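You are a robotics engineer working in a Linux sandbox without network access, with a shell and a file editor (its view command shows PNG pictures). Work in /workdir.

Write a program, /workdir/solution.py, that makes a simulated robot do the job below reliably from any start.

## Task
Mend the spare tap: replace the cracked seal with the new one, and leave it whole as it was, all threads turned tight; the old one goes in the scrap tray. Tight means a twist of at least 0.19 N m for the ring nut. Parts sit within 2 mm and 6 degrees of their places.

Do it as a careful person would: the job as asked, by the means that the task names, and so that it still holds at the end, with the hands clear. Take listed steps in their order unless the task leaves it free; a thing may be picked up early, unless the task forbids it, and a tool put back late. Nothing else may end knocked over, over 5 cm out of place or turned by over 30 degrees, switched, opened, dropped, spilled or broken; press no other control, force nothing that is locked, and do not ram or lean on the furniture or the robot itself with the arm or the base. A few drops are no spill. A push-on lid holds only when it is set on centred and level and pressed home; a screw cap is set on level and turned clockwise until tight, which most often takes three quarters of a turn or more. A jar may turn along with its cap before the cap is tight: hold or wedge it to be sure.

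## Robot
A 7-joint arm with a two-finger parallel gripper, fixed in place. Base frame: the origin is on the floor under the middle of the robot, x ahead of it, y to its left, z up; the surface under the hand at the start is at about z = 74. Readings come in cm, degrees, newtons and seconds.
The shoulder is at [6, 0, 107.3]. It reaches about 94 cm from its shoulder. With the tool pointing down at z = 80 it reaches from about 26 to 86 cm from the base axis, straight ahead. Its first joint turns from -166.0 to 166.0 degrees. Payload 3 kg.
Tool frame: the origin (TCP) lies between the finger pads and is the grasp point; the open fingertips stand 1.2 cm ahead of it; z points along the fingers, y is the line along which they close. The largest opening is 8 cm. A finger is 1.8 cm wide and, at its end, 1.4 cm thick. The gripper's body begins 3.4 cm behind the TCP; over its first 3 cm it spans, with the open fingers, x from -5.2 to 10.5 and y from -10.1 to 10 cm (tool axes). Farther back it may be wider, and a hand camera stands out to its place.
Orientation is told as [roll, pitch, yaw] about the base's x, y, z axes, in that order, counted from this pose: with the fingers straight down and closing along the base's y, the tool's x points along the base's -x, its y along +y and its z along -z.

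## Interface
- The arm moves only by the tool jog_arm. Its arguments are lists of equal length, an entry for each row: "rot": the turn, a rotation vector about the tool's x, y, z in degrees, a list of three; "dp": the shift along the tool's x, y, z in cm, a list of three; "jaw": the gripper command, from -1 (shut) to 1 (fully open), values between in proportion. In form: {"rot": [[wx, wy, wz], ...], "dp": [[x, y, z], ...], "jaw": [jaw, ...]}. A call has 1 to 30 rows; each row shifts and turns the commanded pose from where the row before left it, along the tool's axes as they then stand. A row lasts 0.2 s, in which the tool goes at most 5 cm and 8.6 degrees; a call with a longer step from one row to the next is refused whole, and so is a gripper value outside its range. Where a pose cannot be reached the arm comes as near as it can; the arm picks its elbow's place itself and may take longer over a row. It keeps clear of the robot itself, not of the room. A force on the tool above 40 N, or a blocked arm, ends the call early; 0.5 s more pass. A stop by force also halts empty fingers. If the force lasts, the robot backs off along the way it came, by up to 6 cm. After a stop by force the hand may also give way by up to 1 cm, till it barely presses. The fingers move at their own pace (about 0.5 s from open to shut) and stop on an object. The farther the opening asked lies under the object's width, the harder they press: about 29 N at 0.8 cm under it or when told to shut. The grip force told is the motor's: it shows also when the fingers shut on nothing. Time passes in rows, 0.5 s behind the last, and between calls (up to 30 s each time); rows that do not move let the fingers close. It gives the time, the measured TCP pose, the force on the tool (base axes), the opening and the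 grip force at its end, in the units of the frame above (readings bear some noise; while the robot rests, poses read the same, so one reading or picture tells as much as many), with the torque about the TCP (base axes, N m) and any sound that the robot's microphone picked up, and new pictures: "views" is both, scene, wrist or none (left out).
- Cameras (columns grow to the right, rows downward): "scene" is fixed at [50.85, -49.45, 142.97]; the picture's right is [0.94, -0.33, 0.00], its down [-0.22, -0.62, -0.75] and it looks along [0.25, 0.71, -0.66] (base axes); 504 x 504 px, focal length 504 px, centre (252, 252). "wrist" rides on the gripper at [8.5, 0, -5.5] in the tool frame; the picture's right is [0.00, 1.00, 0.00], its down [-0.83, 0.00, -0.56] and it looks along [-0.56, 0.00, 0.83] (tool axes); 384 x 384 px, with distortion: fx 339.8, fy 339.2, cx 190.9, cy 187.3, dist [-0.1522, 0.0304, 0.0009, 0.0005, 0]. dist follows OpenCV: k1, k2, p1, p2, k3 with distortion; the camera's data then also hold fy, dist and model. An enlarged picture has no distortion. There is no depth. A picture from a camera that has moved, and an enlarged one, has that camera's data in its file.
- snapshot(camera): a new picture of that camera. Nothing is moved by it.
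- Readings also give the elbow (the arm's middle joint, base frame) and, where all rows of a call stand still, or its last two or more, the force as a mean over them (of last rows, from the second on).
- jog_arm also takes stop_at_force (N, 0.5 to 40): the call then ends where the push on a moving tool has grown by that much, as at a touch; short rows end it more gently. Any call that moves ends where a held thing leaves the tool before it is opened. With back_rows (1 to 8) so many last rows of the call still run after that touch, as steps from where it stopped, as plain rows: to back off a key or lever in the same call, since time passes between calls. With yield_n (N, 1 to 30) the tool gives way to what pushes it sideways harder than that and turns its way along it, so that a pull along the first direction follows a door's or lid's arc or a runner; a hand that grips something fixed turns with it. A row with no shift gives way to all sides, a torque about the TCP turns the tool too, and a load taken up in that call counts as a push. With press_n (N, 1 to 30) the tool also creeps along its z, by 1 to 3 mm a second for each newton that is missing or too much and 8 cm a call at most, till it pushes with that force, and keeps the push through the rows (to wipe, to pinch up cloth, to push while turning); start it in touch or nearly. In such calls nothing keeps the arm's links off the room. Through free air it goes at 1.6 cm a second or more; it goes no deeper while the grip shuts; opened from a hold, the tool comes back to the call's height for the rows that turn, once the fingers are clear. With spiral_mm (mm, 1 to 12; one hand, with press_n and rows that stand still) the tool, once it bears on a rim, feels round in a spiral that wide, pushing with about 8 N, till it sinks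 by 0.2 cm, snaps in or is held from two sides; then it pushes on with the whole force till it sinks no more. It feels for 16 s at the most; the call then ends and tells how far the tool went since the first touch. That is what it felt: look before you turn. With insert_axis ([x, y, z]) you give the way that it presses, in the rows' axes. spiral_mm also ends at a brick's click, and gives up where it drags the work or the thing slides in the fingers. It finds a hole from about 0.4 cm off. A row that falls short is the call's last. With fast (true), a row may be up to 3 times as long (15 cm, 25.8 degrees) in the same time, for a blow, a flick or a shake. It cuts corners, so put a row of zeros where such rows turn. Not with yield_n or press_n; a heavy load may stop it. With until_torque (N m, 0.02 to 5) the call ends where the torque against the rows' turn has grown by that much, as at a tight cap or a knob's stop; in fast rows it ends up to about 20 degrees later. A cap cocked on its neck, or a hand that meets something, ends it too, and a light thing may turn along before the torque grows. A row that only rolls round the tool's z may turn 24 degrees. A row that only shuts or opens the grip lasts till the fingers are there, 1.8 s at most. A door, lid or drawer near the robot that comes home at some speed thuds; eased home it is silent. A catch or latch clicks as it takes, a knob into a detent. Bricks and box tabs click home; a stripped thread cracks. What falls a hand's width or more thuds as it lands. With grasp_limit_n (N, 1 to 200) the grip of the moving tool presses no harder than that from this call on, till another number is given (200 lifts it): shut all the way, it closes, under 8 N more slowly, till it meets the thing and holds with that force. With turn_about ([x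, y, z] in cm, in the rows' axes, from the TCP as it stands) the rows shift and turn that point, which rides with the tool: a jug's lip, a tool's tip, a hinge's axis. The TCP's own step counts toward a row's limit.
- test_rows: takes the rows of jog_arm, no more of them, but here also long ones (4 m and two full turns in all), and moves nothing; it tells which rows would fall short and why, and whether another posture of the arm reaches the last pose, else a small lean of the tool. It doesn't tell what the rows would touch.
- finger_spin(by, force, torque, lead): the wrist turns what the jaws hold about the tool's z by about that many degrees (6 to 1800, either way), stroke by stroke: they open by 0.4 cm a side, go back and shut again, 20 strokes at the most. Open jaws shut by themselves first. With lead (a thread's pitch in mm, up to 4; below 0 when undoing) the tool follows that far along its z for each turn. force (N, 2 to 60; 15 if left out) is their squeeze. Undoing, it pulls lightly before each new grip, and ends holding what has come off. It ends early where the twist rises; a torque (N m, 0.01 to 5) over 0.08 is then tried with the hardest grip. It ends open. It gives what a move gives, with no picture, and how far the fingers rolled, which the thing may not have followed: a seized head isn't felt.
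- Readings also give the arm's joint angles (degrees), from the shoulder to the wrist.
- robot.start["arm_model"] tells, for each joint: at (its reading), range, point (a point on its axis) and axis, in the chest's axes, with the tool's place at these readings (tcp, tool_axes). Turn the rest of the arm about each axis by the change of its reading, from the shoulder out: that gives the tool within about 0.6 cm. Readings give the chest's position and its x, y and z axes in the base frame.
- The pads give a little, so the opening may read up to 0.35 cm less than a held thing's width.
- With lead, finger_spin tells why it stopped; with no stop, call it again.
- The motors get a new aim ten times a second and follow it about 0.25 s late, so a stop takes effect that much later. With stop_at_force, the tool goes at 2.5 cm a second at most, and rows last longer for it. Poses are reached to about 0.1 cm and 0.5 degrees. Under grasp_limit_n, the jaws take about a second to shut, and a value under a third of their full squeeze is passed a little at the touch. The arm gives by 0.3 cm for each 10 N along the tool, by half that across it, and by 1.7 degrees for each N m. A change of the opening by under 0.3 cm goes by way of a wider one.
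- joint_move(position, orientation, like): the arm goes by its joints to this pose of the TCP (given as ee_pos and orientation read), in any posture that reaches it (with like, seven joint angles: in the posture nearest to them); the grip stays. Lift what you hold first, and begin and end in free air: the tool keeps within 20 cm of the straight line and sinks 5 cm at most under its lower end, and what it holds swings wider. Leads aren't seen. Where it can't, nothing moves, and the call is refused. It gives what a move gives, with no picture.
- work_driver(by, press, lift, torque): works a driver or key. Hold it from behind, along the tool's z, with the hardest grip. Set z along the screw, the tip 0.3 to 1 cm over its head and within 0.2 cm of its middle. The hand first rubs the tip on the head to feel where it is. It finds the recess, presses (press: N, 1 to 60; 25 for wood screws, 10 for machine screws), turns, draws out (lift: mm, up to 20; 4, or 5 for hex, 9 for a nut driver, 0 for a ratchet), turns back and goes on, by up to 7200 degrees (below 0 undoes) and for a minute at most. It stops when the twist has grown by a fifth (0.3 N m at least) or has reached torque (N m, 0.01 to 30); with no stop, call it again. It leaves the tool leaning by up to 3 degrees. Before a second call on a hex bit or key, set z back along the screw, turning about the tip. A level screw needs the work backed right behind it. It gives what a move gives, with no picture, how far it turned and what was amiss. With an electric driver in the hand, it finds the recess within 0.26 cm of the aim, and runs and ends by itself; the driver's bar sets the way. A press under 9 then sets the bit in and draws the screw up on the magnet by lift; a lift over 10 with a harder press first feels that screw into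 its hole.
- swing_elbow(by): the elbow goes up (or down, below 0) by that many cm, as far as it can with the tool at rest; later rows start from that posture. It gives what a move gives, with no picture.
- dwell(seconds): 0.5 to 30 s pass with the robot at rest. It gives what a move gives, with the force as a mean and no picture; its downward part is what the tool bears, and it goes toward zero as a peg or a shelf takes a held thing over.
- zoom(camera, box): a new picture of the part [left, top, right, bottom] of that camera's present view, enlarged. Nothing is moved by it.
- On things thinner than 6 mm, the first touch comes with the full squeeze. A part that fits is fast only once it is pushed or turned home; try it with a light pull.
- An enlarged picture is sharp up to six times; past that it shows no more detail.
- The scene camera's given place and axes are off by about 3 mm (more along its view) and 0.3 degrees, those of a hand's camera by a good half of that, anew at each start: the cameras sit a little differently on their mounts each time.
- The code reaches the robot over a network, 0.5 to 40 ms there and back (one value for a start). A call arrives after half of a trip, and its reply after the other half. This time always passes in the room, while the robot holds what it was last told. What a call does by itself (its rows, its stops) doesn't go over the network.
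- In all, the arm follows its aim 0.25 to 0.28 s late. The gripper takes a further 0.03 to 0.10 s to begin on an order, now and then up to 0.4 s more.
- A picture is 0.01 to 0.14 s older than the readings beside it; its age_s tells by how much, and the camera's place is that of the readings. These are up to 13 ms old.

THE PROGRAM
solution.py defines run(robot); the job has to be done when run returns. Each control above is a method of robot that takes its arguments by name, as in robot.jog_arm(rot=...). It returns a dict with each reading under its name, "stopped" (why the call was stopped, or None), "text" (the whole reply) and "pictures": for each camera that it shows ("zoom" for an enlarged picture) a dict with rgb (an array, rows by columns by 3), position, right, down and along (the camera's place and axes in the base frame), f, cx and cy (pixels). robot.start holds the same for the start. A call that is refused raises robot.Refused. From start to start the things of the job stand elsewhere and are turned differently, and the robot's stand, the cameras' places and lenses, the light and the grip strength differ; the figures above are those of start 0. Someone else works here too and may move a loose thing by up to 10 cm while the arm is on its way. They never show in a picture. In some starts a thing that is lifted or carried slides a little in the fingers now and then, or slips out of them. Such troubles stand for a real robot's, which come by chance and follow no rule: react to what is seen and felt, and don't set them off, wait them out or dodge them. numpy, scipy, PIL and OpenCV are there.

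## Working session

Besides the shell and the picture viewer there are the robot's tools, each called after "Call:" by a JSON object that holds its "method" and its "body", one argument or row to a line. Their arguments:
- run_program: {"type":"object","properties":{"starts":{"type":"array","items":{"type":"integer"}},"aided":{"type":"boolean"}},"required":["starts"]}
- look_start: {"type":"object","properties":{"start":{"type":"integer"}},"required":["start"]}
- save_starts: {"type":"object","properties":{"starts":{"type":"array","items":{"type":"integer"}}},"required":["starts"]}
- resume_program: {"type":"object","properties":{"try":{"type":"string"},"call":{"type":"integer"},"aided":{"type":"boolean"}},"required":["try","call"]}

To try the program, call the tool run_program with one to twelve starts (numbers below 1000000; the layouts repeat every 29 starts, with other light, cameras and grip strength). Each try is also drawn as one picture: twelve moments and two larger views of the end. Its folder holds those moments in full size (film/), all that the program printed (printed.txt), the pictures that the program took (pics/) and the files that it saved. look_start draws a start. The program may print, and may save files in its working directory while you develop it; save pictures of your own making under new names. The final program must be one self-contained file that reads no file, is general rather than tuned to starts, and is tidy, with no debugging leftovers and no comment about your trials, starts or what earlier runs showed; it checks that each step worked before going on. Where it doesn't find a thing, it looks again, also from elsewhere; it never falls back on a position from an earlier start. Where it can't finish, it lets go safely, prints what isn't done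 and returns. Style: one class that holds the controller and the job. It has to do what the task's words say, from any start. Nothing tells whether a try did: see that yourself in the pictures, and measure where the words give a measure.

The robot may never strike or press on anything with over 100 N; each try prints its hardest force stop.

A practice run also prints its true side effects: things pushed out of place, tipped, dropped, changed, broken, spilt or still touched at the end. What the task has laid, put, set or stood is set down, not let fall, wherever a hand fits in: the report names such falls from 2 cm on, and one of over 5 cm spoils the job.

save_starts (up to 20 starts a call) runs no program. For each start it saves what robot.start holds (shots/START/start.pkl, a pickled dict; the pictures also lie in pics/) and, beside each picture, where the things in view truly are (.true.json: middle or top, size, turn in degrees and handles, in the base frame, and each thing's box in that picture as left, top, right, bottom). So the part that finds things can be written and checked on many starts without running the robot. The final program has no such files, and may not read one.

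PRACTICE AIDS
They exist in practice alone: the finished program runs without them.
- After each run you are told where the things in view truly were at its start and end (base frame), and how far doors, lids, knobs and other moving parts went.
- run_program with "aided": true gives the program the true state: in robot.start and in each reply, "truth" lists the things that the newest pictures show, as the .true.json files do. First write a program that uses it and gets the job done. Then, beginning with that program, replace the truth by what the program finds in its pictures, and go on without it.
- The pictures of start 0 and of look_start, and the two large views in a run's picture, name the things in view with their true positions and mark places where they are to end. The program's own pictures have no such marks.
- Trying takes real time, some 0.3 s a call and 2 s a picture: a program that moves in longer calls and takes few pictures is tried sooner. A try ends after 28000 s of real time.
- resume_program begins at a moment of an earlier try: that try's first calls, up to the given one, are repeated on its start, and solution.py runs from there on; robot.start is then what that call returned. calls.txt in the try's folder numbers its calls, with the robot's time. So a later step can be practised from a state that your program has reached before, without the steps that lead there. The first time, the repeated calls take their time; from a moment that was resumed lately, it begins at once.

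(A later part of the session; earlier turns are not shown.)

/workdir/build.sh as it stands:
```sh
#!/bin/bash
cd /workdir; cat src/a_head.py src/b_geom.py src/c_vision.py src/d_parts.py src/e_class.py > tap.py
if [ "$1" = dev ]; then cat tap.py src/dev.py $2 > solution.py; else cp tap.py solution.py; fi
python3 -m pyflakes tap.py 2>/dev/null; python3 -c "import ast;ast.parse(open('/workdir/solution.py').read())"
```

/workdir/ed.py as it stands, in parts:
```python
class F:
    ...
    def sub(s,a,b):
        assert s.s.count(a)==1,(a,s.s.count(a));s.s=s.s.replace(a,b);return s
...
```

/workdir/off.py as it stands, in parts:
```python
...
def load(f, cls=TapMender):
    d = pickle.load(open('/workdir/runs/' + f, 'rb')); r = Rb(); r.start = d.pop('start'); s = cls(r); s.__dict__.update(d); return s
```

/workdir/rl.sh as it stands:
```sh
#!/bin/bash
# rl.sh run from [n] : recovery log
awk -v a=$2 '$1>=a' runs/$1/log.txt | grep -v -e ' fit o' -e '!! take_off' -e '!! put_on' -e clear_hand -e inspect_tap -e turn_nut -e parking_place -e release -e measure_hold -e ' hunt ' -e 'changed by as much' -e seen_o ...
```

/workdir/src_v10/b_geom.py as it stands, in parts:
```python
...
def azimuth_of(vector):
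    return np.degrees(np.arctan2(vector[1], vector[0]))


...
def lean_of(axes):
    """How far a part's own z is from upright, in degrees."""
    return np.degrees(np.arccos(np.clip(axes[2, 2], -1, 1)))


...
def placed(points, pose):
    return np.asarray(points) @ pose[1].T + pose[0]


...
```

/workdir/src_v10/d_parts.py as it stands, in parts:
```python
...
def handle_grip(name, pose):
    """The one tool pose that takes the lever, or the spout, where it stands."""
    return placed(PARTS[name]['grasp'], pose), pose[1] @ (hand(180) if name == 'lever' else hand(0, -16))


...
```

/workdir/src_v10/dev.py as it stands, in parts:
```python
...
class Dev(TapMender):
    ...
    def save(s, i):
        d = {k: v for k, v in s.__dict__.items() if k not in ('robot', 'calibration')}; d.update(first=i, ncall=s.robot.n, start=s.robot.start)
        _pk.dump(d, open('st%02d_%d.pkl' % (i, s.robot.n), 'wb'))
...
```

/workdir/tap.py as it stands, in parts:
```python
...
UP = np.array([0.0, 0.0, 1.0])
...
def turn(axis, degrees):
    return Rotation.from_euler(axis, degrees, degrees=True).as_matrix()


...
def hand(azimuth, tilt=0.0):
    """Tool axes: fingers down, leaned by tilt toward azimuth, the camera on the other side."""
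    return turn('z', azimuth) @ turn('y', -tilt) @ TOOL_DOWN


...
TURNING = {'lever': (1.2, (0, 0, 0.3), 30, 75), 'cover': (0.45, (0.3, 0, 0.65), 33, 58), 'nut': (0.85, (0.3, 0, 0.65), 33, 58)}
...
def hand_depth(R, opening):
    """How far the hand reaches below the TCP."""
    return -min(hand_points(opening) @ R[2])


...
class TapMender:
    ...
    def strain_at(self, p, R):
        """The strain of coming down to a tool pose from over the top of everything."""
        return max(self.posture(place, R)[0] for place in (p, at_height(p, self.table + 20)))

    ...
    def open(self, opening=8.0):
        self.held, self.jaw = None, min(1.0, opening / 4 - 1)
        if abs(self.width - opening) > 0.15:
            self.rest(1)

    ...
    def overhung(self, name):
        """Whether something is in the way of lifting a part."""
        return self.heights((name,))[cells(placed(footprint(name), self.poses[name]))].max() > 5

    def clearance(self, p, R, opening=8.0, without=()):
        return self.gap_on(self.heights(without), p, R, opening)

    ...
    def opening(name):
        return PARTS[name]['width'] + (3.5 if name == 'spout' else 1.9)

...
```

```bash
cd /workdir; sed -n 915,1371p src/e_class.py
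```

```text
    def seize(self, name, p, R):
        """Takes a part in whatever attitude it lies. It counts as lost until it is seen again."""
        self.lose(name)
        self.come_down(name, p, R, (name,))
        self.squeeze(max(25, PARTS[name]['squeeze']))
        if self.width < 0.4:
            raise RuntimeError(f'the fingers shut on nothing instead of on the {name}')
        origin, axes = self.poses[name]
        self.held, self.grip, self.in_hand = name, self.width, (self.R.T @ (origin - self.p), self.R.T @ axes)

    def lay_out(self, poses, path, later=()):
        """Carries the held part to an open place, takes the tool along a path there and lets go. The path, the poses
        that the part goes through and the tool poses wanted later are told from that place and may be turned."""
        name, plan = self.held, np.concatenate([placed(footprint(self.held), pose) for pose in poses])
        spins, tools = [turn('z', swing) for swing in range(-180, 180, 30)], (path[0], path[-1], *later)
        option, spot = self.roomy_place([(angle_between(spin, LEVEL) / 120, plan @ spin.T,
                                          [(spin @ p, spin @ R) for p, R in tools]) for spin in spins], True)
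        (p, R), *onward = [(spot + spins[option] @ p, spins[option] @ R) for p, R in path]
        self.travel(p + 3 * UP, R)
        self.feel(p, R, 3, 0.2)
        self.squeeze(3)
        for p, R in onward:
            self.move(p, R, 1.0, spin=4)
        self.poses[name] = at_height(spot, self.table), LEVEL
        self.open(min(8.0, self.width + 2))
        self.move(self.p - 4 * self.R[:, 2], self.R, 1.0)

    def move_aside(self, name):
        """Moves a part out of a cramped or remote place, by any grip that there is room for."""
        (origin, axes), grips = self.poses[name], []
        outline = placed(SHAPES[name][:, 0], (origin, axes))
        for point, opening, skew in HOLDS.get(name, [((0, 0, 0.7), 6.7, 90)]):
            centre, choices = placed(point, (origin, axes)), []
            for swing, tilt, lift in product(np.arange(0, 360, 22.5), (0, 22, 44), (0, 0.9)):
                R = side_hand(azimuth_of(axes[:, 0]) + swing, tilt)
                p = at_height(centre, max(centre[2] + lift, self.table + 0.2 + hand_depth(R, opening)))
                if abs(wrap(2 * swing)) <= 2 * skew and not (tilt and inside_hand((outline - p) @ R)):
                    choices.append((tilt / 30 + lift, p, R))
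            grips.append((*self.roomiest(choices, opening, (name,)), opening))
        grips = [grip for grip in grips if self.strain_at(*grip[:2]) < np.inf]
        if not grips:
            self.lose(name)
            raise RuntimeError(f'the {name} lies out of reach')
        p, R, opening = max(grips, key=lambda grip: min(self.clearance(*grip, (name,)), 0.7) - grip[1][2, 2])
        room = self.clearance(p, R, opening, (name,))
        if (room < 0.5 or self.overhung(name)) and self.swivel_from(name):
            return
        if room < -MAP_MARGIN:
            raise RuntimeError(f'the {name} lies where the hand cannot get at it')
        self.open(opening)
        self.travel(p + 18 * UP, R)
        self.seize(name, p, R)
        pose = rolling(name, (np.zeros(3), axes), UP, 0)[0]
        p, R = self.tool_for(pose)
        later = [handle_grip(name, pose)] if name in ('lever', 'spout') and lean_of(axes) < 45 else []
        self.lay_out([pose], [(at_height(p, max(p[2] - 0.8, hand_depth(R, opening))), R)], later)

    def angle_on_tap(self, vector):
        return wrap(azimuth_of(vector) - azimuth_of(self.poses['body'][1][:, 0]))

    def pipe_path(self, start, goal):
        """The least strain, and the tool poses, with which the hand straddles the far end of the pipe and
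        swings it from one angle from the tap's front to another."""
        origin, axes = self.poses['body']
        azimuths = azimuth_of(axes[:, 0]) + np.linspace(start, goal, 2 + int(abs(goal - start) / 12))
        paths = [[(origin + 11.2 * heading(azimuth) + 10.5 * UP, attitude(azimuth + 180, 30)) for azimuth in azimuths]
                 for attitude in (hand, side_hand)]
        strains = [self.strains_along(path, self.posture(*path[0])[1]).mean() for path in paths]
        return min(strains), paths[np.argmin(strains)]

    def swivel(self, goal):
        """Swings the spout on the tap to an angle from its front, with the pipe loosely between the fingers."""
        tap, origin = self.poses['body'][0], self.poses['spout'][0]
        for _ in range(5):
            self.look_from(placed((7, 0, 4), self.poses['spout']), 28)
            self.aim_pipe(self.photo(), 60)
            start = self.angle_on_tap(self.poses['spout'][1][:, 0])
            if abs(goal - start) < (10 if goal else 3):
                return
            (p, R), *onward = self.pipe_path(start, goal + np.sign(goal - start))[1]
            self.open(self.opening('spout'))
            self.travel(at_height(p, self.table + 22), R)
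            self.come_down('spout', p, R, ('body',))
            self.open(PARTS['spout']['width'] + 0.4)
            for p, R in onward:
                if self.feel(p, R, 5) or np.linalg.norm(self.p - p) > 0.4:
                    break
            self.poses['spout'] = origin, turn('z', azimuth_of(self.p - tap))
            self.open(self.opening('spout'))
        raise RuntimeError('the spout does not swivel')

    def swivel_from(self, name):
        """Swings the spout away from over a fallen part. Returns whether it could."""
        gap = np.linalg.norm((self.poses[name][0] - placed((9, 0, 0), self.poses['spout']))[:2])
        if name == 'spout' or not self.on_tap('spout') or gap > 12:
            return False
        now = self.angle_on_tap(self.poses['spout'][1][:, 0])
        part = self.angle_on_tap(self.poses[name][0] - self.poses['body'][0])
        for goal in sorted(part + np.array([-90, 90, -65, 65]), key=lambda goal: abs(goal) - 2 * abs(goal - part)):
            if abs(goal) < 120 and abs(goal - part) > abs(now - part) + 20:
                strain, path = self.pipe_path(now, goal)
                if strain < 1 and all(self.clearance(p, R, without=('body',)) > 0 for p, R in path):
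                    self.swivelled = True
                    self.swivel(goal)
                    return True
        return False

    def turn_over(self, name):
        """Rights a part that lies upside down: as far as it can by the hand's own lean, and the rest
        by tipping it over its edge on the table while it pivots between the pads."""
        (origin, axes), (height, pivot, back, ahead) = self.poses[name], TURNING[name]
        bearings = [azimuth_of(axes[:, 0])] if name == 'lever' else self.bearing(origin) + np.arange(-120, 121, 30)
        choices = []
        for R in (hand(bearing, back) for bearing in bearings):
            p = origin + height * axes[:, 2] - R @ pivot
            choices.append((0, p - R[:, 2] * max(0, self.table + 0.2 + hand_depth(R, 8) - p[2]), R))
        p, R = self.roomiest(choices, self.opening(name), (name,))
        if not self.approach(name, p, R, self.opening(name)):
            return
        self.seize(name, p, R)
        axis, pivot = R[:, 1], placed(height * UP, self.in_hand) * (1, 0, 1)
        poses = rolling(name, (np.zeros(3), turn_about(axis, back + ahead) @ axes), axis, 150 - back - ahead)
        path = []
        for pose, lean in zip(poses, np.linspace(ahead, 45, len(poses))):
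            R = turn_about(axis, back + lean) @ self.R
            p = placed(height * UP, pose) - R @ pivot
            path.append((at_height(p, max(p[2] - 0.15, hand_depth(R, self.width) + 0.2)), R))
        self.lay_out([poses[0], poses[-1]], path)

    def topple(self, name):
        """Tips a part that lies on its side onto its base, by pressing lightly on its top and dragging that along."""
        (origin, axes), (_, _, radius, length) = self.poses[name], BOXES[name][0]
        forth = heading(azimuth_of(-axes[:, 2]))
        top = origin + (0.9 - 0.42 * length) * forth + (radius + 1.2) * UP
        p, R = self.roomiest([(0, top, hand(azimuth_of(side * forth))) for side in (-1, 1)], 0, (name,))
        sweep = placed(footprint(name), (origin + radius * forth, turn_about(np.cross(UP, forth), 90) @ axes))
        if self.heights((name,))[cells(sweep)].any() or self.clearance(p + 2 * radius * forth, R, 0, (name,)) < 0:
            self.move_aside(name)
        elif self.approach(name, p, R, 0):
            self.lose(name)
            if self.feel(p - UP, R, 2, 0.3):
                self.line(self.p + 1.8 * radius * forth, R, 0.16, eased=False, press_n=3)
            self.move(self.p + 6 * UP, R, 2.2)

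    def fan_round_spout(self, p):
        """Turns of the hand to and fro over the spout's sleeve, as wide apart as there is room for; or None."""
        azimuth = azimuth_of(self.poses['spout'][1][:, 0])
        for (middle, spread), side in product(((0, 45), (0, 30), (20, 30), (-20, 30)), (0, 180)):
            turns = [hand(azimuth + side + middle + way * spread) for way in (1, -1, 0, 1, -1, 1)]
            if min(self.clearance(p, R, without=('spout',)) for R in turns[:3]) > 0 \
                    and self.strains_along([(p, R) for R in turns[:2]], self.posture(p, turns[0])[1]).max() < 0.8:
                return turns

    def dress_spout(self):
        """Sees to it that the glide ring lies squarely on the spout, which stands on the table. The fingers
        shut round its top from several sides: that centres the ring, and tells by its width whether it is there."""
        origin, axes = self.poses['spout']
        if lean_of(axes) > 3 or origin[2] > self.table + 0.3:
            self.move_aside('spout')
            return
        p, widths = origin + 5.1 * UP, []
        turns = self.fan_round_spout(p)
        if not turns:
            self.reach_for('spout', True)
            if self.held:
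                self.park()
            return
        self.open()
        self.travel(p + 8 * UP, turns[0])
        self.come_down('spout', p, turns[0], ('spout',))
        for R in turns:
            self.move(p, R)
            self.squeeze(15)
            widths.append(self.width)
            self.open()
        self.move(p + 8 * UP, self.R, 2.2)
        self.dressed = np.median(widths) > PARTS['glide ring']['width'] - 0.1
        if not self.dressed:
            self.fetch_glide_ring()

    def fetch_glide_ring(self):
        """Finds the glide ring, which has come off the spout, and lays it on again."""
        top = self.poses['spout'][0] + 5 * UP
        self.poses['glide ring'] = self.poses['spout']
        self.lose('glide ring')
        self.pick_up('glide ring')
        pose = top, turn('z', self.bearing(top) + 45)
        p, R = self.tool_for(pose)
        self.travel(p + 3 * UP, R)
        self.measure_hold()
        p, R = self.tool_for(pose)
        self.settle(p + UP, R)
        if not self.feel(p - 0.6 * UP, R, 3, 0.15):
            raise RuntimeError('the spout is not felt under the glide ring')
        self.lose(self.release(7))

    # ---- the nut

    def twist(self, angle, lead, step=24, **options):
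        """Lets the fingers move, then rolls the tool, clockwise from above if angle is positive."""
        count = max(1, int(np.ceil(abs(angle) / step)))
        parts = np.r_[0, np.full(count, angle / count)]
        return self.jog(np.outer(parts, UP), np.outer(parts * lead / 360, UP), **options)

    def roll_of_hand(self):
        """The hand's turn from the arm's bearing, counted through the wrist's own range."""
        return wrap(azimuth_of(self.R[:, 1]) - 90 - self.bearing(self.p) - sum(STROKE) / 2) + sum(STROKE) / 2

    def reach_back(self, roll):
        """Opens the fingers and rolls them round the nut to a new turn."""
        self.jaw = 0.5
        self.twist(self.roll_of_hand() - roll, 0)
        nut = self.poses['nut'][0]
        self.move(at_height(nut, max(nut[2], self.seat('nut')[0][2]) + PARTS['nut']['grasp'][2]), hand(self.bearing(nut) + roll))

    def turn_nut(self, angle, force, lead=PITCH, **options):
        """Grips and turns the nut and keeps count of its height. Returns whether it went all the way."""
        before, self.jaw = self.roll_of_hand(), -1.0
        done = self.twist(angle, lead, grasp_limit_n=force, **options)
        self.check_width('nut', PARTS['nut']['width'])
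        origin, axes = self.poses['nut']
        self.poses['nut'] = origin + (self.roll_of_hand() - before) / 360 * PITCH * UP, axes
        return done

    def nut_is_free(self):
        """Gives the nut a light pull."""
        p, R = self.p, self.R
        self.squeeze(25)
        self.give_way()
        if self.feel(self.p + 0.7 * UP, R, 6, 0.1):
            self.move(p, R)
            return False
        self.poses['nut'] = self.poses['nut'][0] + self.p - p, self.poses['nut'][1]
        return True

    def unscrew_nut(self):
        """Undoes the nut until it comes away, with the hardest grip only while it may be tight."""
        self.held = None
        for stroke in range(17):
            risen = self.poses['nut'][0][2] - self.seat('nut')[0][2]
            if risen > (0.98 if stroke else 0.7) and self.nut_is_free():
                self.take_hold('nut')
                return
            self.reach_back(STROKE[0])
            if not self.turn_nut(STROKE[0] - STROKE[1], 200 if stroke < 2 and risen < 0.5 else 15):
                raise RuntimeError(f"the hand was stopped while undoing the nut ({self.reply['stopped']})")
        raise RuntimeError('the nut does not come off its thread')

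    def screw_on_nut(self):
        """Runs the nut down its thread and turns it tight."""
        for stroke in range(16):
            if not self.turn_nut(self.roll_of_hand() - STROKE[0], 15, until_torque=0.12) and self.tighten_nut():
                return
            self.reach_back(STROKE[1])
        raise RuntimeError('the nut does not come tight')

    def tighten_nut(self):
        """Turns on with the hardest grip. Returns whether the nut bore well over the twist asked for."""
        self.reach_back(STROKE[1] - 60)
        self.squeeze(200)
        slack, borne = self.reply['torque'][2], 0
        for _ in range(14):
            self.turn_nut(6, 200, lead=0, step=3)
            twist = self.reply['torque'][2] - slack
            borne += twist > 1.25 * TIGHT
            if twist > 2.2 * TIGHT or borne >= 5:
                return True
        return False

    # ---- the steps of the job

    def fetch(self, name):
        """Takes a part in hand: off the tap, where it is the topmost, or from wherever else it is."""
        if not self.on_tap(name):
            return self.pick_up(name)
        origin, axes = self.poses[name]
        if 'seal' in name:
            if self.seated(name):
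                self.poses[name] = self.seat(name)
            p, R = self.shaft_grip()
            p = p + self.poses[name][0] - self.seat(name)[0]
            self.open()
            self.travel(p + 16 * UP, R)
        elif name == 'spout':
            p, R = self.table_grip(name)
            self.travel(p + 13 * UP, R)
        elif name == 'lever':
            p, R = placed(PARTS[name]['grasp'], (origin, axes)), hand(azimuth_of(axes[:, 0]) + 180)
            self.travel(at_height(p, self.p[2]), R)
        else:
            p, R = origin + PARTS[name]['grasp'], hand(azimuth_of(self.R[:, 1]) - 90)
        self.grasp(name, p, R, ('body',))
        if name == 'nut':
            self.unscrew_nut()
        self.lift_off()

    def take_off(self, name):
        """Takes the topmost part off the tap and lays it on the table."""
        self.locate(name)
        self.fetch(name)
        self.park()

    def scrap_old_seal(self):
        name = 'old seal'
        self.locate(name)
        if self.in_tray(name):
            return
        self.fetch(name)
        for _ in range(3):
            p, R = self.tray_grip()
            self.travel(p + 17 * UP, R)
            if self.follow_tray() < 1.5:
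                break
        self.measure_hold()
        R = self.R
        p = self.poses['tray'][0] + 2.4 * UP - R @ (self.in_hand[0] + self.in_hand[1][:, 2] / 2)
        self.move(p + 5 * UP, R)
        if self.feel(p + 0.6 * UP, R, 5) or not self.feel(p - 1.8 * UP, R, 2.5, 0.15):
            raise RuntimeError('the floor of the tray was not felt where it should be')
        self.release(6.3)
        self.poses[name] = at_height(self.poses[name][0], self.table + 0.4), LEVEL
        if not self.confirm(name):
            self.hunt(name)
        if not self.in_tray(name):
            raise RuntimeError('the old seal does not lie in the tray')

    def in_tray(self, name):
        origin, axes = self.poses['tray']
        return np.all(abs((self.poses[name][0] - origin) @ axes) < (4.5, 3.5, 1.5))

    def follow_tray(self):
        """Finds the tray from where the hand is, or else from higher up. Returns how far it has moved."""
        old = self.poses['tray']
        for distance in (0, 45, 55):
            if distance:
                self.rise(self.table + distance - 12)
            view = self.photo()
            for reach, spin in ((1.6, 12), (12, 45)):
                pose = search_outline([view], TRAY[::2], old, LEVEL, (reach, reach, 0, 0, 0, spin), (0.4, 0.4, 0, 0, 0, 4))[0]
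                pose, share = fit_outline([view], TRAY, pose, LEVEL, (0.3, 0.3, 0, 0, 0, 2))
                r, g, b = sample(log_colour(view, 1), project(view, rectangle(10, 8, 1, 10)[:, 0] @ pose[1].T + pose[0])).T
                if share > 0.35 and np.mean(r - g > 0.5) > 0.55:
                    self.poses['tray'] = pose
                    return np.linalg.norm(pose[0] - old[0])
        raise RuntimeError('the scrap tray is not to be seen')

    def fit_new_seal(self):
        """The seal can be picked off the table only with a steep hand and seated only with a level
        one, so the hand swings round it, lightly held, once the shaft keeps it upright."""
        name = 'new seal'
        self.locate(name)
        if self.on_tap(name) and not self.seated(name):
            self.take_off(name)
        if not self.on_tap(name):
            self.inspect_tap()
            self.pick_up(name)
            level = self.shaft_grip()[1]
            azimuth = azimuth_of(level[:, 2])
            self.lower_onto_tap(turn('z', azimuth + 180), 9.6)
            centre = self.held_pose()[0] + UP / 2
            pivot = self.R.T @ (centre - self.p)
            self.squeeze(4)
            for tilt in (55, 66, 78, 70):
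                R = side_hand(azimuth, tilt)
                self.move(centre - R @ pivot, R, spin=4)
            self.squeeze(8)
            self.in_hand = pivot - R.T @ UP / 2, R.T @ turn('z', azimuth + 180)
            self.give_way()
            self.slide_to(PARTS[name]['seat'] + 1, 6, 0.3)
            self.press_home(3, 0.9)
            self.release(8)
        self.check_seated(name)
        self.kept_free = []

    def put_on(self, name):
        """Takes a part from the table and sets it in its seat; one left on the tap by a failed attempt comes off first."""
        self.locate(name)
        if self.on_tap(name) and (name == 'nut' or not self.seated(name)):
            self.take_off(name)
        if not self.on_tap(name):
            self.pick_up(name)
            (origin, axes), turned = self.poses['body'], turn('z', azimuth_of(self.held_pose()[1][:, 0]))
            if name == 'nut':
                self.lower_onto_tap(turn('z', self.bearing(origin) + 135), 12.3)
                self.poses[name], self.held = self.held_pose(), None
                self.screw_on_nut()
                self.take_hold(name)
            else:
                if name == 'cover' and angle_between(turned, axes) > 65:
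                    axes = turned       # it is round, and not worth a long swing of the wrist
                self.lower_onto_tap(axes, PARTS[name]['seat'] + 0.3)
                self.press_home(7, 0.4 if name == 'spout' else 0.25)
            self.release(self.opening(name))
        self.check_seated(name)

    def seated(self, name):
        """Whether a part sits in its place. The spout may point a little aside: it is swivelled true at the end."""
        origin, axes = self.poses[name]
        if abs(self.angle_on_tap(axes[:, 0])) > {'lever': 5, 'spout': 12}.get(name, 180):
            return False
        return abs(origin[2] - self.seat(name)[0][2]) < 0.45 and (name != 'spout' or self.dressed)

    def check_seated(self, name):
        if not self.seen_on_tap(name):
            raise RuntimeError(f'the {name} is not seen on the tap')
        if not self.seated(name):
            raise RuntimeError(f'the {name} does not sit as it should')

    def clear_hand(self):
        """Lays down whatever is held and lifts the open hand out of the work."""
        try:
            if self.held and self.held not in self.lost:
                if np.linalg.norm((self.held_pose()[0] - self.poses['body'][0])[:2]) < 2:
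                    self.lift_off()
                self.park()
        except RuntimeError as trouble:
            print(f'While emptying the hand: {trouble}')
        if self.held:
            self.lose(self.held)
            self.poses[self.held], self.held = self.held_pose(), None
            self.feel(at_height(self.p, self.table + hand_depth(self.R, 8) + 0.2), self.R, 4, 0.3)
        self.open(min(8.0, self.width + 2.5))
        with suppress(RuntimeError):
            self.rise(self.table + 24)

    def steps(self):
        steps = [('find the tap', self.find_tap), ('look the table over', self.plan_room)]
        steps += [(f'take off the {name}', partial(self.take_off, name)) for name in ('lever', 'cover', 'nut', 'spout')]
        steps += [('put the old seal in the tray', self.scrap_old_seal), ('fit the new seal', self.fit_new_seal)]
        steps += [(f'put back the {name}', partial(self.put_on, name)) for name in ('spout', 'nut', 'cover', 'lever')]
        return steps + [('see that the spout points to the front', partial(self.swivel, 0))]

    def work(self):
        steps = self.steps()
        for index, (words, step) in enumerate(steps):
            for attempt in range(ATTEMPTS):
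                try:
                    if attempt and index > 1:
                        self.inspect_tap()
                    step()
                    if self.swivelled:
                        self.swivel(0)
                        self.swivelled = False
                    break
                except (RuntimeError, ValueError, self.robot.Refused) as trouble:
                    print(f'Trying to {words}: {trouble}')
                    self.clear_hand()
            else:
                print('Not done: ' + '; '.join(words for words, _ in steps[index:]))
                return
        self.clear_hand()
        print('The tap is whole again with its new seal, and the old seal lies in the tray.')


def run(robot):
    TapMender(robot).work()
```

```bash
cd /workdir; grep -n -A4 "TURNING\b" src/d_parts.py | head -30; grep -n -A12 "^def handle_grip" src/*.py; grep -n -A6 "^def hand(" src/*.py; cat res.sh; cat src/dev.py; ls runs/071_start3494 | head -60
```

```text
42:TURNING = {'lever': (1.2, (0, 0, 0.3), 30, 75), 'cover': (0.45, (0.3, 0, 0.65), 33, 58), 'nut': (0.85, (0.3, 0, 0.65), 33, 58)}
43-
44-# Places by which a part can be pinched however it lies: the middle, the opening, and by how
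45-# many degrees the fingers may be turned from square to its handle or pipe.
46-HOLDS = {'lever': [((5, 0, 2), 3.2, 10), ((0, 0, 1.3), 6.3, 50), ((5, 0, 2), 6, 50)],
src/d_parts.py:137:def handle_grip(name, pose):
src/d_parts.py-138-    """The one tool pose that takes the lever, or the spout, where it stands."""
src/d_parts.py-139-    return placed(PARTS[name]['grasp'], pose), pose[1] @ (hand(180) if name == 'lever' else hand(0, -16))
src/d_parts.py-140-
src/d_parts.py-141-
src/d_parts.py-142-def face_of(name, pose):
src/d_parts.py-143-    return placed(circle(*PARTS[name]['face'])[:, 0], pose)
src/d_parts.py-144-
src/d_parts.py-145-
src/d_parts.py-146-def rolling(name, pose, axis, angle):
src/d_parts.py-147-    """The poses that a part goes through as it is tipped over its lowest edge on a floor at height 0."""
src/d_parts.py-148-    hull, (origin, axes), poses = SHAPES[name][:, 0], pose, []
src/d_parts.py-149-    count = int(np.ceil(max(angle, 0) / 8))
src/b_geom.py:36:def hand(azimuth, tilt=0.0):
src/b_geom.py-37-    """Tool axes: fingers down, leaned by tilt toward azimuth, the camera on the other side."""
src/b_geom.py-38-    return turn('z', azimuth) @ turn('y', -tilt) @ TOOL_DOWN
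src/b_geom.py-39-
src/b_geom.py-40-
src/b_geom.py-41-def side_hand(azimuth, tilt):
src/b_geom.py-42-    """Tool axes: fingers leaned by tilt toward azimuth, the camera on top."""
#!/bin/bash
# res.sh statefile [LAST] [extra]
cd /workdir; echo "RESUME='/workdir/runs/$1'; LAST=${2:-99}; VERBOSE=${V:-False}" > tmp/x.py; [ -n "$3" ] && cat $3 >> tmp/x.py; ./build.sh dev tmp/x.py


# ================= dev instrumentation (never part of the final file)
import pickle as _pk, time as _tm
from PIL import Image as _Im
np.set_printoptions(precision=2, suppress=True, linewidth=200)
_S = dict(n=0, me=None, log=open('log.txt', 'w'), depth=0)
def L(*a):
    me = _S['me']
    print('%6.1f' % (me.reply['time_s'] if me else 0), ' ' * _S['depth'], *a, file=_S['log'], flush=True)
_fit = fit_outline
def fit_outline(views, edges, pose, frame, spread):
    out, share = _fit(views, edges, pose, frame, spread)
    if edges is DOT: return out, share
    v = views[0]; _S['k'] = _S.get('k', 0) + 1
    im = cv2.resize(v['rgb'], None, fx=1.5, fy=1.5, interpolation=cv2.INTER_CUBIC); px, n, sh = outline_pixels(v, edges, out)
    for u in px[sh]: cv2.circle(im, tuple(((u + .5) * 1.5 - .5).round().astype(int).tolist()), 1, (255, 255, 0), -1)
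    _Im.fromarray(im).save('o%03d.jpg' % _S['k'], quality=88)
    L('fit o%03d v%s' % (_S['k'], v.get('id')), len(edges), out[0], 'az %.1f lean %.1f share %.2f' % (azimuth_of(out[1][:, 0]), lean_of(out[1]), share))
    return out, share
_pol = polish
def polish(views, edges, pose, spread):
    score, out = _pol(views, edges, pose, spread)
    _S.setdefault('pol', []).append('%.2f/%.0f' % (score, lean_of(out[1])))
    return score, out
_bm = best_match
def best_match(name, views, *a):
    _S['pol'] = []; out = _bm(name, views, *a)
    if out:
        for v in views:
            _S['k'] = _S.get('k', 0) + 1
            im = cv2.resize(v['rgb'], None, fx=1.5, fy=1.5, interpolation=cv2.INTER_CUBIC); px, n, sh = outline_pixels(v, SHAPES[name], out)
            for u in px[sh]: cv2.circle(im, tuple(((u + .5) * 1.5 - .5).round().astype(int).tolist()), 1, (255, 255, 0), -1)
            _Im.fromarray(im).save('o%03d.jpg' % _S['k'], quality=88)
    L('match', name, [v.get('id') for v in views], ' '.join(_S['pol']), 'o%03d' % _S['k'] if out else '')
    return out
NAMES = {'lever': 'tap lever', 'cover': 'cover ring', 'nut': 'ring nut', 'spout': 'tap spout', 'glide ring': 'glide ring', 'old seal': 'cracked seal', 'new seal': 'new seal', 'body': 'tap body', 'tray': 'scrap'}
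class Counter:
    def __init__(s, r): s._r = r; s.n = 0; s.start = r.start; s.Refused = r.Refused
    def __getattr__(s, k):
        f = getattr(s._r, k)
        def g(**a):
            s.n += 1; return f(**a)
        return g
RESUME = None   # (state file) written at the start of each step
LAST = 99; VERBOSE = False; PATCH = lambda s: None
class Dev(TapMender):
    def __init__(s, robot):
        s.truth = {}; s.first = 0
        if RESUME:
            d = _pk.load(open(RESUME, 'rb')); new = robot.start; robot = Counter(robot); robot.start = d.pop('start'); robot.n = d.pop('ncall')
            super().__init__(robot); _S['me'] = s; s.__dict__.update(d); s.read(new if 'ee_pos' in new else s.reply); PATCH(s)
        else:
            super().__init__(Counter(robot)); _S['me'] = s
    def steps(s):
        def w(i, f):
            done = []
            def g():
                if not done:
                    done.append(1); _S['i'] = i; s.save(i)
                f()
            return g
        return [(t, w(i, f)) for i, (t, f) in enumerate(super().steps())][s.first:LAST + 1]
    def save(s, i):
        d = {k: v for k, v in s.__dict__.items() if k not in ('robot', 'calibration')}; d.update(first=i, ncall=s.robot.n, start=s.robot.start)
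        _pk.dump(d, open('st%02d_%d.pkl' % (i, s.robot.n), 'wb'))
    def read(s, reply):
        new = reply is not getattr(s, 'reply', None)
        super().read(reply)
        t = reply.get('truth')
        if t is not None:
            for x in (t.get('things', t) if isinstance(t, dict) else t): s.truth[x['name']] = x
        if new and reply.get('stopped'): L('STOP', s.p, reply['contact_force'], reply['torque'], s.width, reply['stopped'][:70])
        if new and reply.get('sound'): L('SOUND', reply['sound'])
    def work(s):
        try: super().work()
        finally: s.save(_S['i'] + 1)
    def hand_view(s, reply, kind):
        t = reply.get('truth')
        if t is not None:
            for x in (t.get('things', t) if isinstance(t, dict) else t): s.truth[x['name']] = x
        v = super().hand_view(reply, kind); _S['n'] += 1; v['id'] = _S['n']
        _pk.dump(dict(v, tcp=s.p, R=s.R, poses=dict(s.poses), held=s.held, in_hand=s.in_hand, table=s.table, truth=dict(s.truth), mount=s.mount), open('v%03d.pkl' % _S['n'], 'wb'))
        return v
    def settle(s, p, R, within=0.05):
        n = s.robot.n; e = []
        mv = s.move
        def m2(*a, **k):
            mv(*a, **k); e.append((s.p - p).round(2).tolist())
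        s.move = m2; e0 = (s.p - p).round(2).tolist()
        try: super().settle(p, R, within)
        finally: del s.move
        if e and VERBOSE: L('settle', e0, e)
    def tr(s, name):
        x = s.truth.get(NAMES[name])
        return '' if not x else 'TRUE %s yaw %s tilt %s %s' % (x.get('centre', x.get('top')), x['yaw'], x.get('tilt'), x.get('foot_top_z', ''))
def _wrap(name, after):
    f = getattr(TapMender, name)
    def g(s, *a, **k):
        t0 = _tm.process_time(); _S['depth'] += 1
        try: r = f(s, *a, **k)
        except Exception as e:
            L('!!', name, repr(e)[:120]); raise
        finally: _S['depth'] -= 1
        m = after(s, r, *a, **k)
        if m is not None: L(name, m, '[%.1fs]' % (_tm.process_time() - t0) if _tm.process_time() - t0 > 1.5 and name not in ('take_off', 'put_on') else '')
        return r
    setattr(Dev, name, g)
_P = lambda p: '%s az %.1f' % (p[0], azimuth_of(p[1][:, 0]))
_H = lambda s: '%s pitch %.1f w %.2f' % (s.in_hand[0], np.degrees(np.arctan2(s.in_hand[1][0, 2], -s.in_hand[1][2, 2])), s.width)
_Q = lambda s: np.degrees(s.joints).round().astype(int).tolist()
def _map(s, r):
    h = s.heights(); im = np.stack([np.clip(h * 12, 0, 255), s.bare * 90, (h > 0) * 120], -1).astype(np.uint8)
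    for p, R in s.kept_free: im[cells(hand_points(8) @ R.T + p)] = 255
    _Im.fromarray(im[::-1, ::-1]).save('map%03d.png' % _S['n'])
    return [(p.round(1).tolist(), round(wrap(azimuth_of(R[:, 2]) - s.bearing(p)))) for p, R in s.kept_free]
for _n, _a in dict(
    calibrate=lambda s, r: 'mount %s table %.2f offset %s body %s %s' % (s.mount, s.table, s.offset, _P(s.poses['body']), s.tr('body')),
    plan_room=_map, parking_place=lambda s, r: (_map(s, r) and None, _P(r), 'clear %.1f' % s.clearance(*s.tool_for(r)))[1:],
    inspect_tap=lambda s, r, *a: _P(s.poses['body']) + ' ' + s.tr('body'),
    confirm=lambda s, r, n: '%s %s %s %s' % (n, r, _P(s.poses[n]), s.tr(n)),
    hunt=lambda s, r, n: '%s %s %s' % (n, _P(s.poses[n]), s.tr(n)),
    seen_on_tap=lambda s, r, n: '%s %s %s dz %.2f %s' % (n, r, _P(s.poses[n]), s.poses[n][0][2] - s.seat(n)[0][2], s.tr(n)),
    grasp=lambda s, r, n, p, R, w: '%s err %s F %s %s q %s clear %.1f' % (n, s.p - p, s.reply['contact_force'], _H(s), _Q(s), s.clearance(p, R, s.opening(n), w)),
    measure_hold=lambda s, r, **k: '%s %s %s -> %s %s' % (s.held, k, _H(s), s.held_pose()[0], s.tr(s.held)),
    lower_onto_tap=lambda s, r, *a: '%s F %s q %s' % (s.held_pose()[0], s.reply['contact_force'], _Q(s)),
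    press_home=lambda s, r, *a: '%s F %s' % (s.held_pose()[0], s.reply['contact_force']),
    give_way=lambda s, r: '%s %s F %s' % (r, s.p, s.reply.get('mean force')),
    turn_nut=lambda s, r, a, f, **k: '%.0f z %.2f tcp %s F %s T %s q3 %d' % (a, s.poses['nut'][0][2], s.p, s.reply['contact_force'], s.reply['torque'][2], _Q(s)[2]),
    nut_is_free=lambda s, r: r, follow_tray=lambda s, r: '%.1f %s %s' % (r, _P(s.poses['tray']), s.tr('tray')),
    swing_over=lambda s, r, *a: None if r else 'FAILED', swing=lambda s, r, p, R, q: None if r else 'REFUSED %s' % np.degrees(q).round(), clear_mast=lambda s, r: '%s %s' % (s.p, _Q(s)), release=lambda s, r, *a: '%s %s' % (r, s.poses[r][0]),
    new_things=lambda s, r, v: 'v%d %s' % (v['id'], [x.round(1).tolist() for x in r]),
    examine=lambda s, r, n, sp, *a: '%s %s %s %s lean %.0f %s' % (n, sp, r, _P(s.poses[n]), lean_of(s.poses[n][1]), s.tr(n)),
    caught_on_tap=lambda s, r, n, v: '%s %s %s lean %.0f %s' % (n, r, _P(s.poses[n]), lean_of(s.poses[n][1]), s.tr(n)),
    seize=lambda s, r, n, p, R: '%s w %.2f tcp %s F %s q %s' % (n, s.width, s.p, s.reply['contact_force'], _Q(s)),
    swivel=lambda s, r, g: '%.0f now %.1f %s q %s' % (g, s.angle_on_tap(s.poses['spout'][1][:, 0]), s.tr('spout'), _Q(s)), swivel_from=lambda s, r, n: r,
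    rise=lambda s, r, z: 'SHORT %.1f of %.1f q %s' % (s.p[2], z, _Q(s)) if s.p[2] < z - 0.5 else None,
    turn_over=lambda s, r, n: n, topple=lambda s, r, n: n, move_aside=lambda s, r, n: n, lay_out=lambda s, r, *a: '%s' % s.p, fetch_glide_ring=lambda s, r: '',
    dress_spout=lambda s, r: '%s %s' % (s.dressed, s.tr('glide ring')), squeeze=lambda s, r, f: '%s w %.2f' % (f, s.width) if VERBOSE else None,
    take_off=lambda s, r, n: n + ' =====', put_on=lambda s, r, n: n + ' =====', scrap_old_seal=lambda s, r: '=====', fit_new_seal=lambda s, r: '=====', clear_hand=lambda s, r: s.save(_S['i']) or '',
).items(): _wrap(_n, _a)
def run(robot):
    Dev(robot).work()
calls.txt
film
film.png
log.txt
map016.png
map018.png
map052.png
map056.png
map060.png
map065.png
o001.jpg
o002.jpg
o003.jpg
o004.jpg
o005.jpg
o006.jpg
o007.jpg
o008.jpg
o009.jpg
o010.jpg
o011.jpg
o012.jpg
o013.jpg
o014.jpg
o015.jpg
o016.jpg
o017.jpg
o018.jpg
o019.jpg
o020.jpg
o021.jpg
o022.jpg
o023.jpg
o024.jpg
o025.jpg
o026.jpg
o027.jpg
o028.jpg
o029.jpg
o030.jpg
o031.jpg
o032.jpg
o033.jpg
o034.jpg
o035.jpg
o036.jpg
o037.jpg
o038.jpg
o039.jpg
o040.jpg
o041.jpg
o042.jpg
o043.jpg
o044.jpg
o045.jpg
o046.jpg
o047.jpg
o048.jpg
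o049.jpg
o050.jpg
```

```bash
cd /workdir; ls runs/071_start3494/st*; cat off.py | head -40; sed -n 1,60p runs/071_start3494/calls.txt | cut -c1-100 | tail -25
```

```text
runs/071_start3494/st00_0.pkl
runs/071_start3494/st01_34.pkl
runs/071_start3494/st02_189.pkl
runs/071_start3494/st02_229.pkl
runs/071_start3494/st02_34.pkl
runs/071_start3494/st02_54.pkl
runs/071_start3494/st03_293.pkl
runs/071_start3494/st04_313.pkl
runs/071_start3494/st05_364.pkl
runs/071_start3494/st06_388.pkl
runs/071_start3494/st07_416.pkl
runs/071_start3494/st08_468.pkl
runs/071_start3494/st09_501.pkl
runs/071_start3494/st10_565.pkl
runs/071_start3494/st11_591.pkl
runs/071_start3494/st12_617.pkl
runs/071_start3494/st12_622.pkl
runs/071_start3494/st13_622.pkl
import pickle, numpy as np, tap
from tap import *
np.set_printoptions(precision=2, suppress=True, linewidth=200)
class Rb: 
    Refused = KeyError
def load(f, cls=TapMender):
    d = pickle.load(open('/workdir/runs/' + f, 'rb')); r = Rb(); r.start = d.pop('start'); s = cls(r); s.__dict__.update(d); return s
36 48.6 s joint_move
37 49.7 s jog_arm
38 49.7 s snapshot
39 49.8 s zoom
40 51.2 s jog_arm
41 52.2 s jog_arm
42 52.9 s jog_arm
43 55.3 s jog_arm
44 56.0 s jog_arm
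45 56.7 s jog_arm
46 57.4 s jog_arm
47 58.1 s jog_arm
48 58.9 s jog_arm
49 60.6 s jog_arm
50 62.3 s jog_arm
51 63.9 s jog_arm
52 67.8 s jog_arm
53 68.8 s jog_arm
54 69.5 s jog_arm
55 70.2 s jog_arm
56 73.4 s joint_move
57 74.5 s jog_arm
58 74.5 s snapshot
59 74.6 s zoom
60 75.5 s jog_arm
```

```bash
cd /workdir; ./build.sh; cat > t50.py <<'E'
from off import *
s = load('071_start3494/st02_189.pkl')
s.lost.discard('lever')
for o, az in (((61.25,44.61,76.79),-28.7),((56.94,45.18,76.79),75.7),((53.75,46.91,76.79),106.3),((46.35,48.35,76.79),106.4)):
    o = np.array(o); axes = turn('z', az) @ turn('x', 180); s.poses['lever'] = o, axes
    height, pivot, back, ahead = TURNING['lever']
    R = hand(az, back); p = o + height*axes[:,2] - R @ pivot; p = p - R[:,2]*max(0, s.table+0.2+hand_depth(R,8)-p[2])
    print(o, az, 'clear', s.clearance(p,R,s.opening('lever'),('lever',)), s.overhung('lever'), s.strain_at(p,R))
print(s.poses['body'][0], s.poses['tray'][0])
E
python3 t50.py; python3 -c "
from PIL import Image
im=Image.open('runs/071_start3494/map018.png'); print(im.size); im.crop((40,20,300,260)).resize((1040,960),0).save('tmp/m.png')"
```

```text
[61.25 44.61 76.79] -28.7 clear -0.5 False 0.23515033449457412
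[56.94 45.18 76.79] 75.7 clear -3.1984499 False 0.010896155995083836
[53.75 46.91 76.79] 106.3 clear -2.8969 False 0.003989140505716682
[46.35 48.35 76.79] 106.4 clear 3.5 False 0.004477075637493952
[59.71 30.9  74.01] [63.  2. 74.]
(420, 420)
```

View /workdir/tmp/m.png

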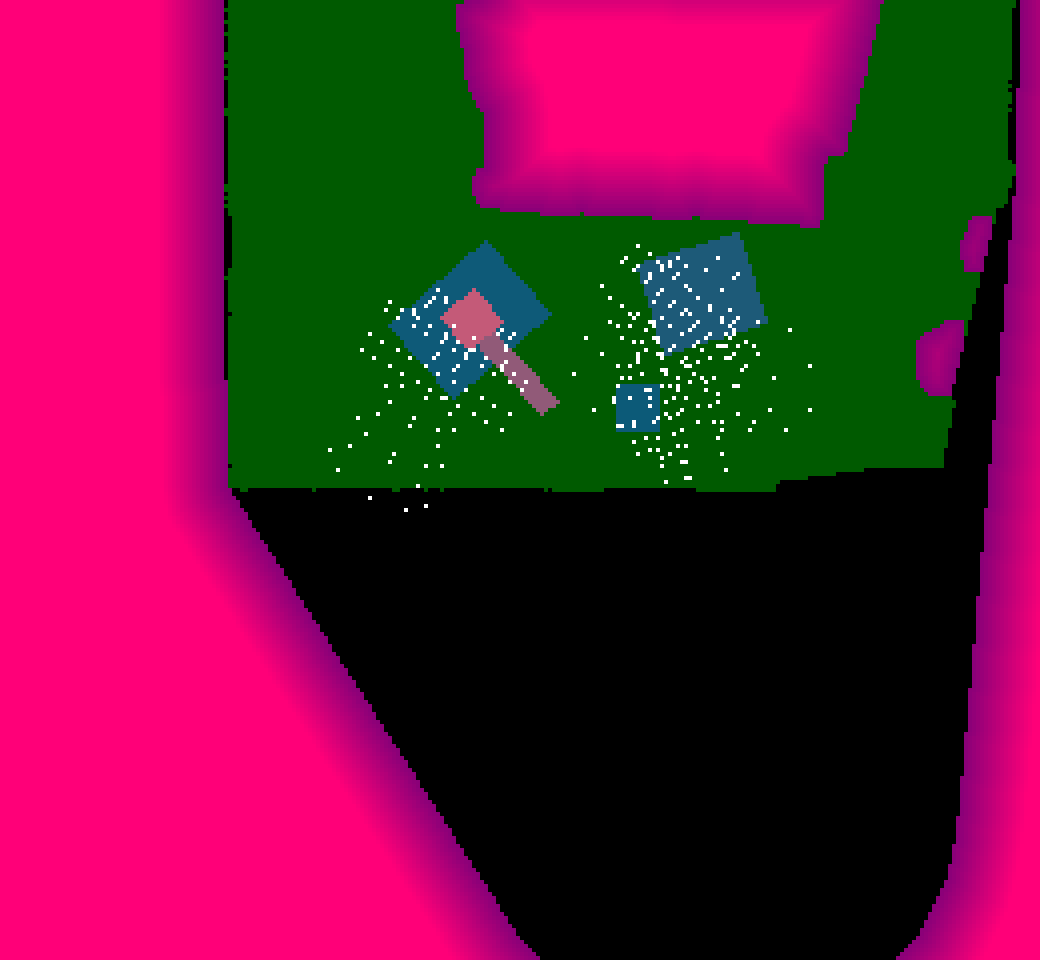

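```bash
cd /workdir; cat > tmp/e.py <<'E'
from ed import F
F('d_parts.py').sub('''def face_of(name, pose):''', '''def turning_grip(name, pose, bearing, floor):
    """The tool pose, leaned toward a bearing, that takes an upside-down part in order to right it."""
    height, pivot, back, _ = TURNING[name]
    R = hand(bearing, back)
    p = placed(height * UP, pose) - R @ pivot
    return p - R[:, 2] * max(0, floor + 0.2 + hand_depth(R, 8) - p[2]), R


def face_of(name, pose):''').save()
F('e_class.py').sub('''        later = [handle_grip(name, pose)] if name in ('lever', 'spout') and lean_of(axes) < 45 else []
''', '''        later = [handle_grip(name, pose)] if name in ('lever', 'spout') and lean_of(axes) < 45 else []
        if name == 'lever' and lean_of(axes) > 135:
            later = [turning_grip(name, pose, azimuth_of(axes[:, 0]), 0)]
''').sub('''        (origin, axes), (height, pivot, back, ahead) = self.poses[name], TURNING[name]
''', '''        (origin, axes), (height, _, back, ahead) = self.poses[name], TURNING[name]
''').sub('''        choices = []
        for R in (hand(bearing, back) for bearing in bearings):
            p = origin + height * axes[:, 2] - R @ pivot
            choices.append((0, p - R[:, 2] * max(0, self.table + 0.2 + hand_depth(R, 8) - p[2]), R))
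''', '''        choices = [(0, *turning_grip(name, (origin, axes), bearing, self.table)) for bearing in bearings]
''').save()
E
PYTHONPATH=.:$PYTHONPATH python3 tmp/e.py; grep -n -A4 "^def placed" src/b_geom.py; ./res.sh 071_start3494/st02_54.pkl 2
```

```text
52:def placed(points, pose):
53-    return np.asarray(points) @ pose[1].T + pose[0]
54-
55-
56-def unit(vectors):
```

Call:
{"method": "resume_program", "body": {
  "try": "071_start3494",
  "call": 54,
  "aided": true
}}

```text
start 3494: the program ran to its end; ended at 221 s after 85 calls; force stops 0; side effects: none; picture: runs/072_start3494/film.png
truly, at the start (base frame, cm): tap body middle [59.8, 30.8, 82.2], turned -48.0 degrees; new seal middle [49.1, 10.1, 74.5], turned 102.0 degrees; tap spout middle [55.1, 26.6, 82.7], turned -48.0 degrees; glide ring middle [59.7, 30.7, 85.0], turned -48.0 degrees; cover ring middle [59.8, 30.8, 87.9], turned -48.0 degrees; tap lever middle [57.7, 28.9, 90.0], turned -48.0 degrees; ring nut middle [59.8, 30.8, 86.4], turned -48.0 degrees; cracked seal middle [59.8, 30.8, 79.0], turned -48.0 degrees; scrap top [62.5, 1.7, 74.4], turned -72.0 degrees; scrap tray middle [62.5, 1.7, 75.2], turned -72.0 degrees
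truly, at the end (base frame, cm): tap body middle [59.8, 30.8, 82.2], turned -48.0 degrees; new seal middle [49.1, 10.1, 74.5], turned 102.0 degrees; tap spout middle [55.1, 26.6, 82.7], turned -48.0 degrees; glide ring middle [59.7, 30.7, 85.0], turned -48.0 degrees; cover ring middle [59.8, 30.8, 87.9], turned -48.0 degrees; tap lever middle [70.4, 43.8, 75.4], turned 111.0 degrees; ring nut middle [59.8, 30.8, 86.4], turned -48.0 degrees; cracked seal middle [59.8, 30.8, 79.0], turned -48.0 degrees; scrap top [62.5, 1.7, 74.4], turned -72.0 degrees; leaflet middle [82.7, 7.4, 87.3], turned -93.0 degrees
The tap is whole again with its new seal, and the old seal lies in the tray.
```

```bash
cd /workdir; ./rl.sh 072_start3494 55 40
```

```text
 74.0 new_things v1 [[62.9, 43.3, 74.0]] 
 80.4 match lever [2, 3] 0.45/0 0.62/180 0.28/90 0.23/90 o002
 80.4 examine lever [62.88 43.33 74.01] True [61.25 44.6 76.79] az -28.5 lean 180 TRUE [63.7, 43.1, 75.4] yaw -119.0 tilt 180 [74.0, 76.8] 
 105.2 seize lever w 3.89 tcp [61.25 44.59 75.55] F [0.5, 0.4, 0.5] q [37, 54, 2, 84, -2, 42, -67] 
 120.8 lay_out [51.76 47. 79.49] 
 120.8 move_aside lever 
 120.8 turn_over lever 
 126.2 new_things v4 [[54.2, 47.5, 74.0]] 
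 132.7 match lever [5, 6] 0.38/0 0.62/180 0.26/90 0.22/90 o004
 132.7 examine lever [54.25 47.5 74.01] True [51.76 47.09 76.79] az 0.9 lean 180 TRUE [54.5, 47.0, 75.4] yaw -89.0 tilt 180 [74.0, 76.8] 
 150.8 seize lever w 3.87 tcp [51.59 47.09 75.81] F [-0.1, 0.2, 0.6] q [66, 46, -21, 109, -47, 11, 96] 
 177.4 lay_out [49.72 46.83 79.99] 
 177.4 turn_over lever 
 182.8 new_things v7 [[55.5, 47.0, 74.0]] 
 188.9 match lever [8, 9] 0.59/0 0.42/180 0.29/90 0.31/90 o006
 188.9 examine lever [55.5 47. 74.01] True [52.79 46.91 74.01] az -0.3 lean 0 TRUE [55.6, 46.7, 75.4] yaw 90.0 tilt 0 [74.0, 76.8] 
 197.5 confirm lever True [52.8 46.87 74.01] az 0.4 TRUE [55.6, 46.7, 75.4] yaw 90.0 tilt 0 [74.0, 76.8] 
 218.2 confirm lever True [67.73 42.95 74.01] az 20.6 TRUE [70.4, 43.8, 75.4] yaw 111.0 tilt 0 [74.0, 76.8] 
 218.2 take_off lever ===== 
```

```bash
cd /workdir; ./build.sh; cp solution.py solution_v11.txt; rm -rf src_v11; cp -r src src_v11; md5sum solution.py; wc -l solution.py; grep -n -e "open(" -e pickle -e truth solution.py | grep -v "self.open\|def open"
```

```text
40add2c9e3666b18024cf37d5b1d46a4  solution.py
1917 solution.py
```

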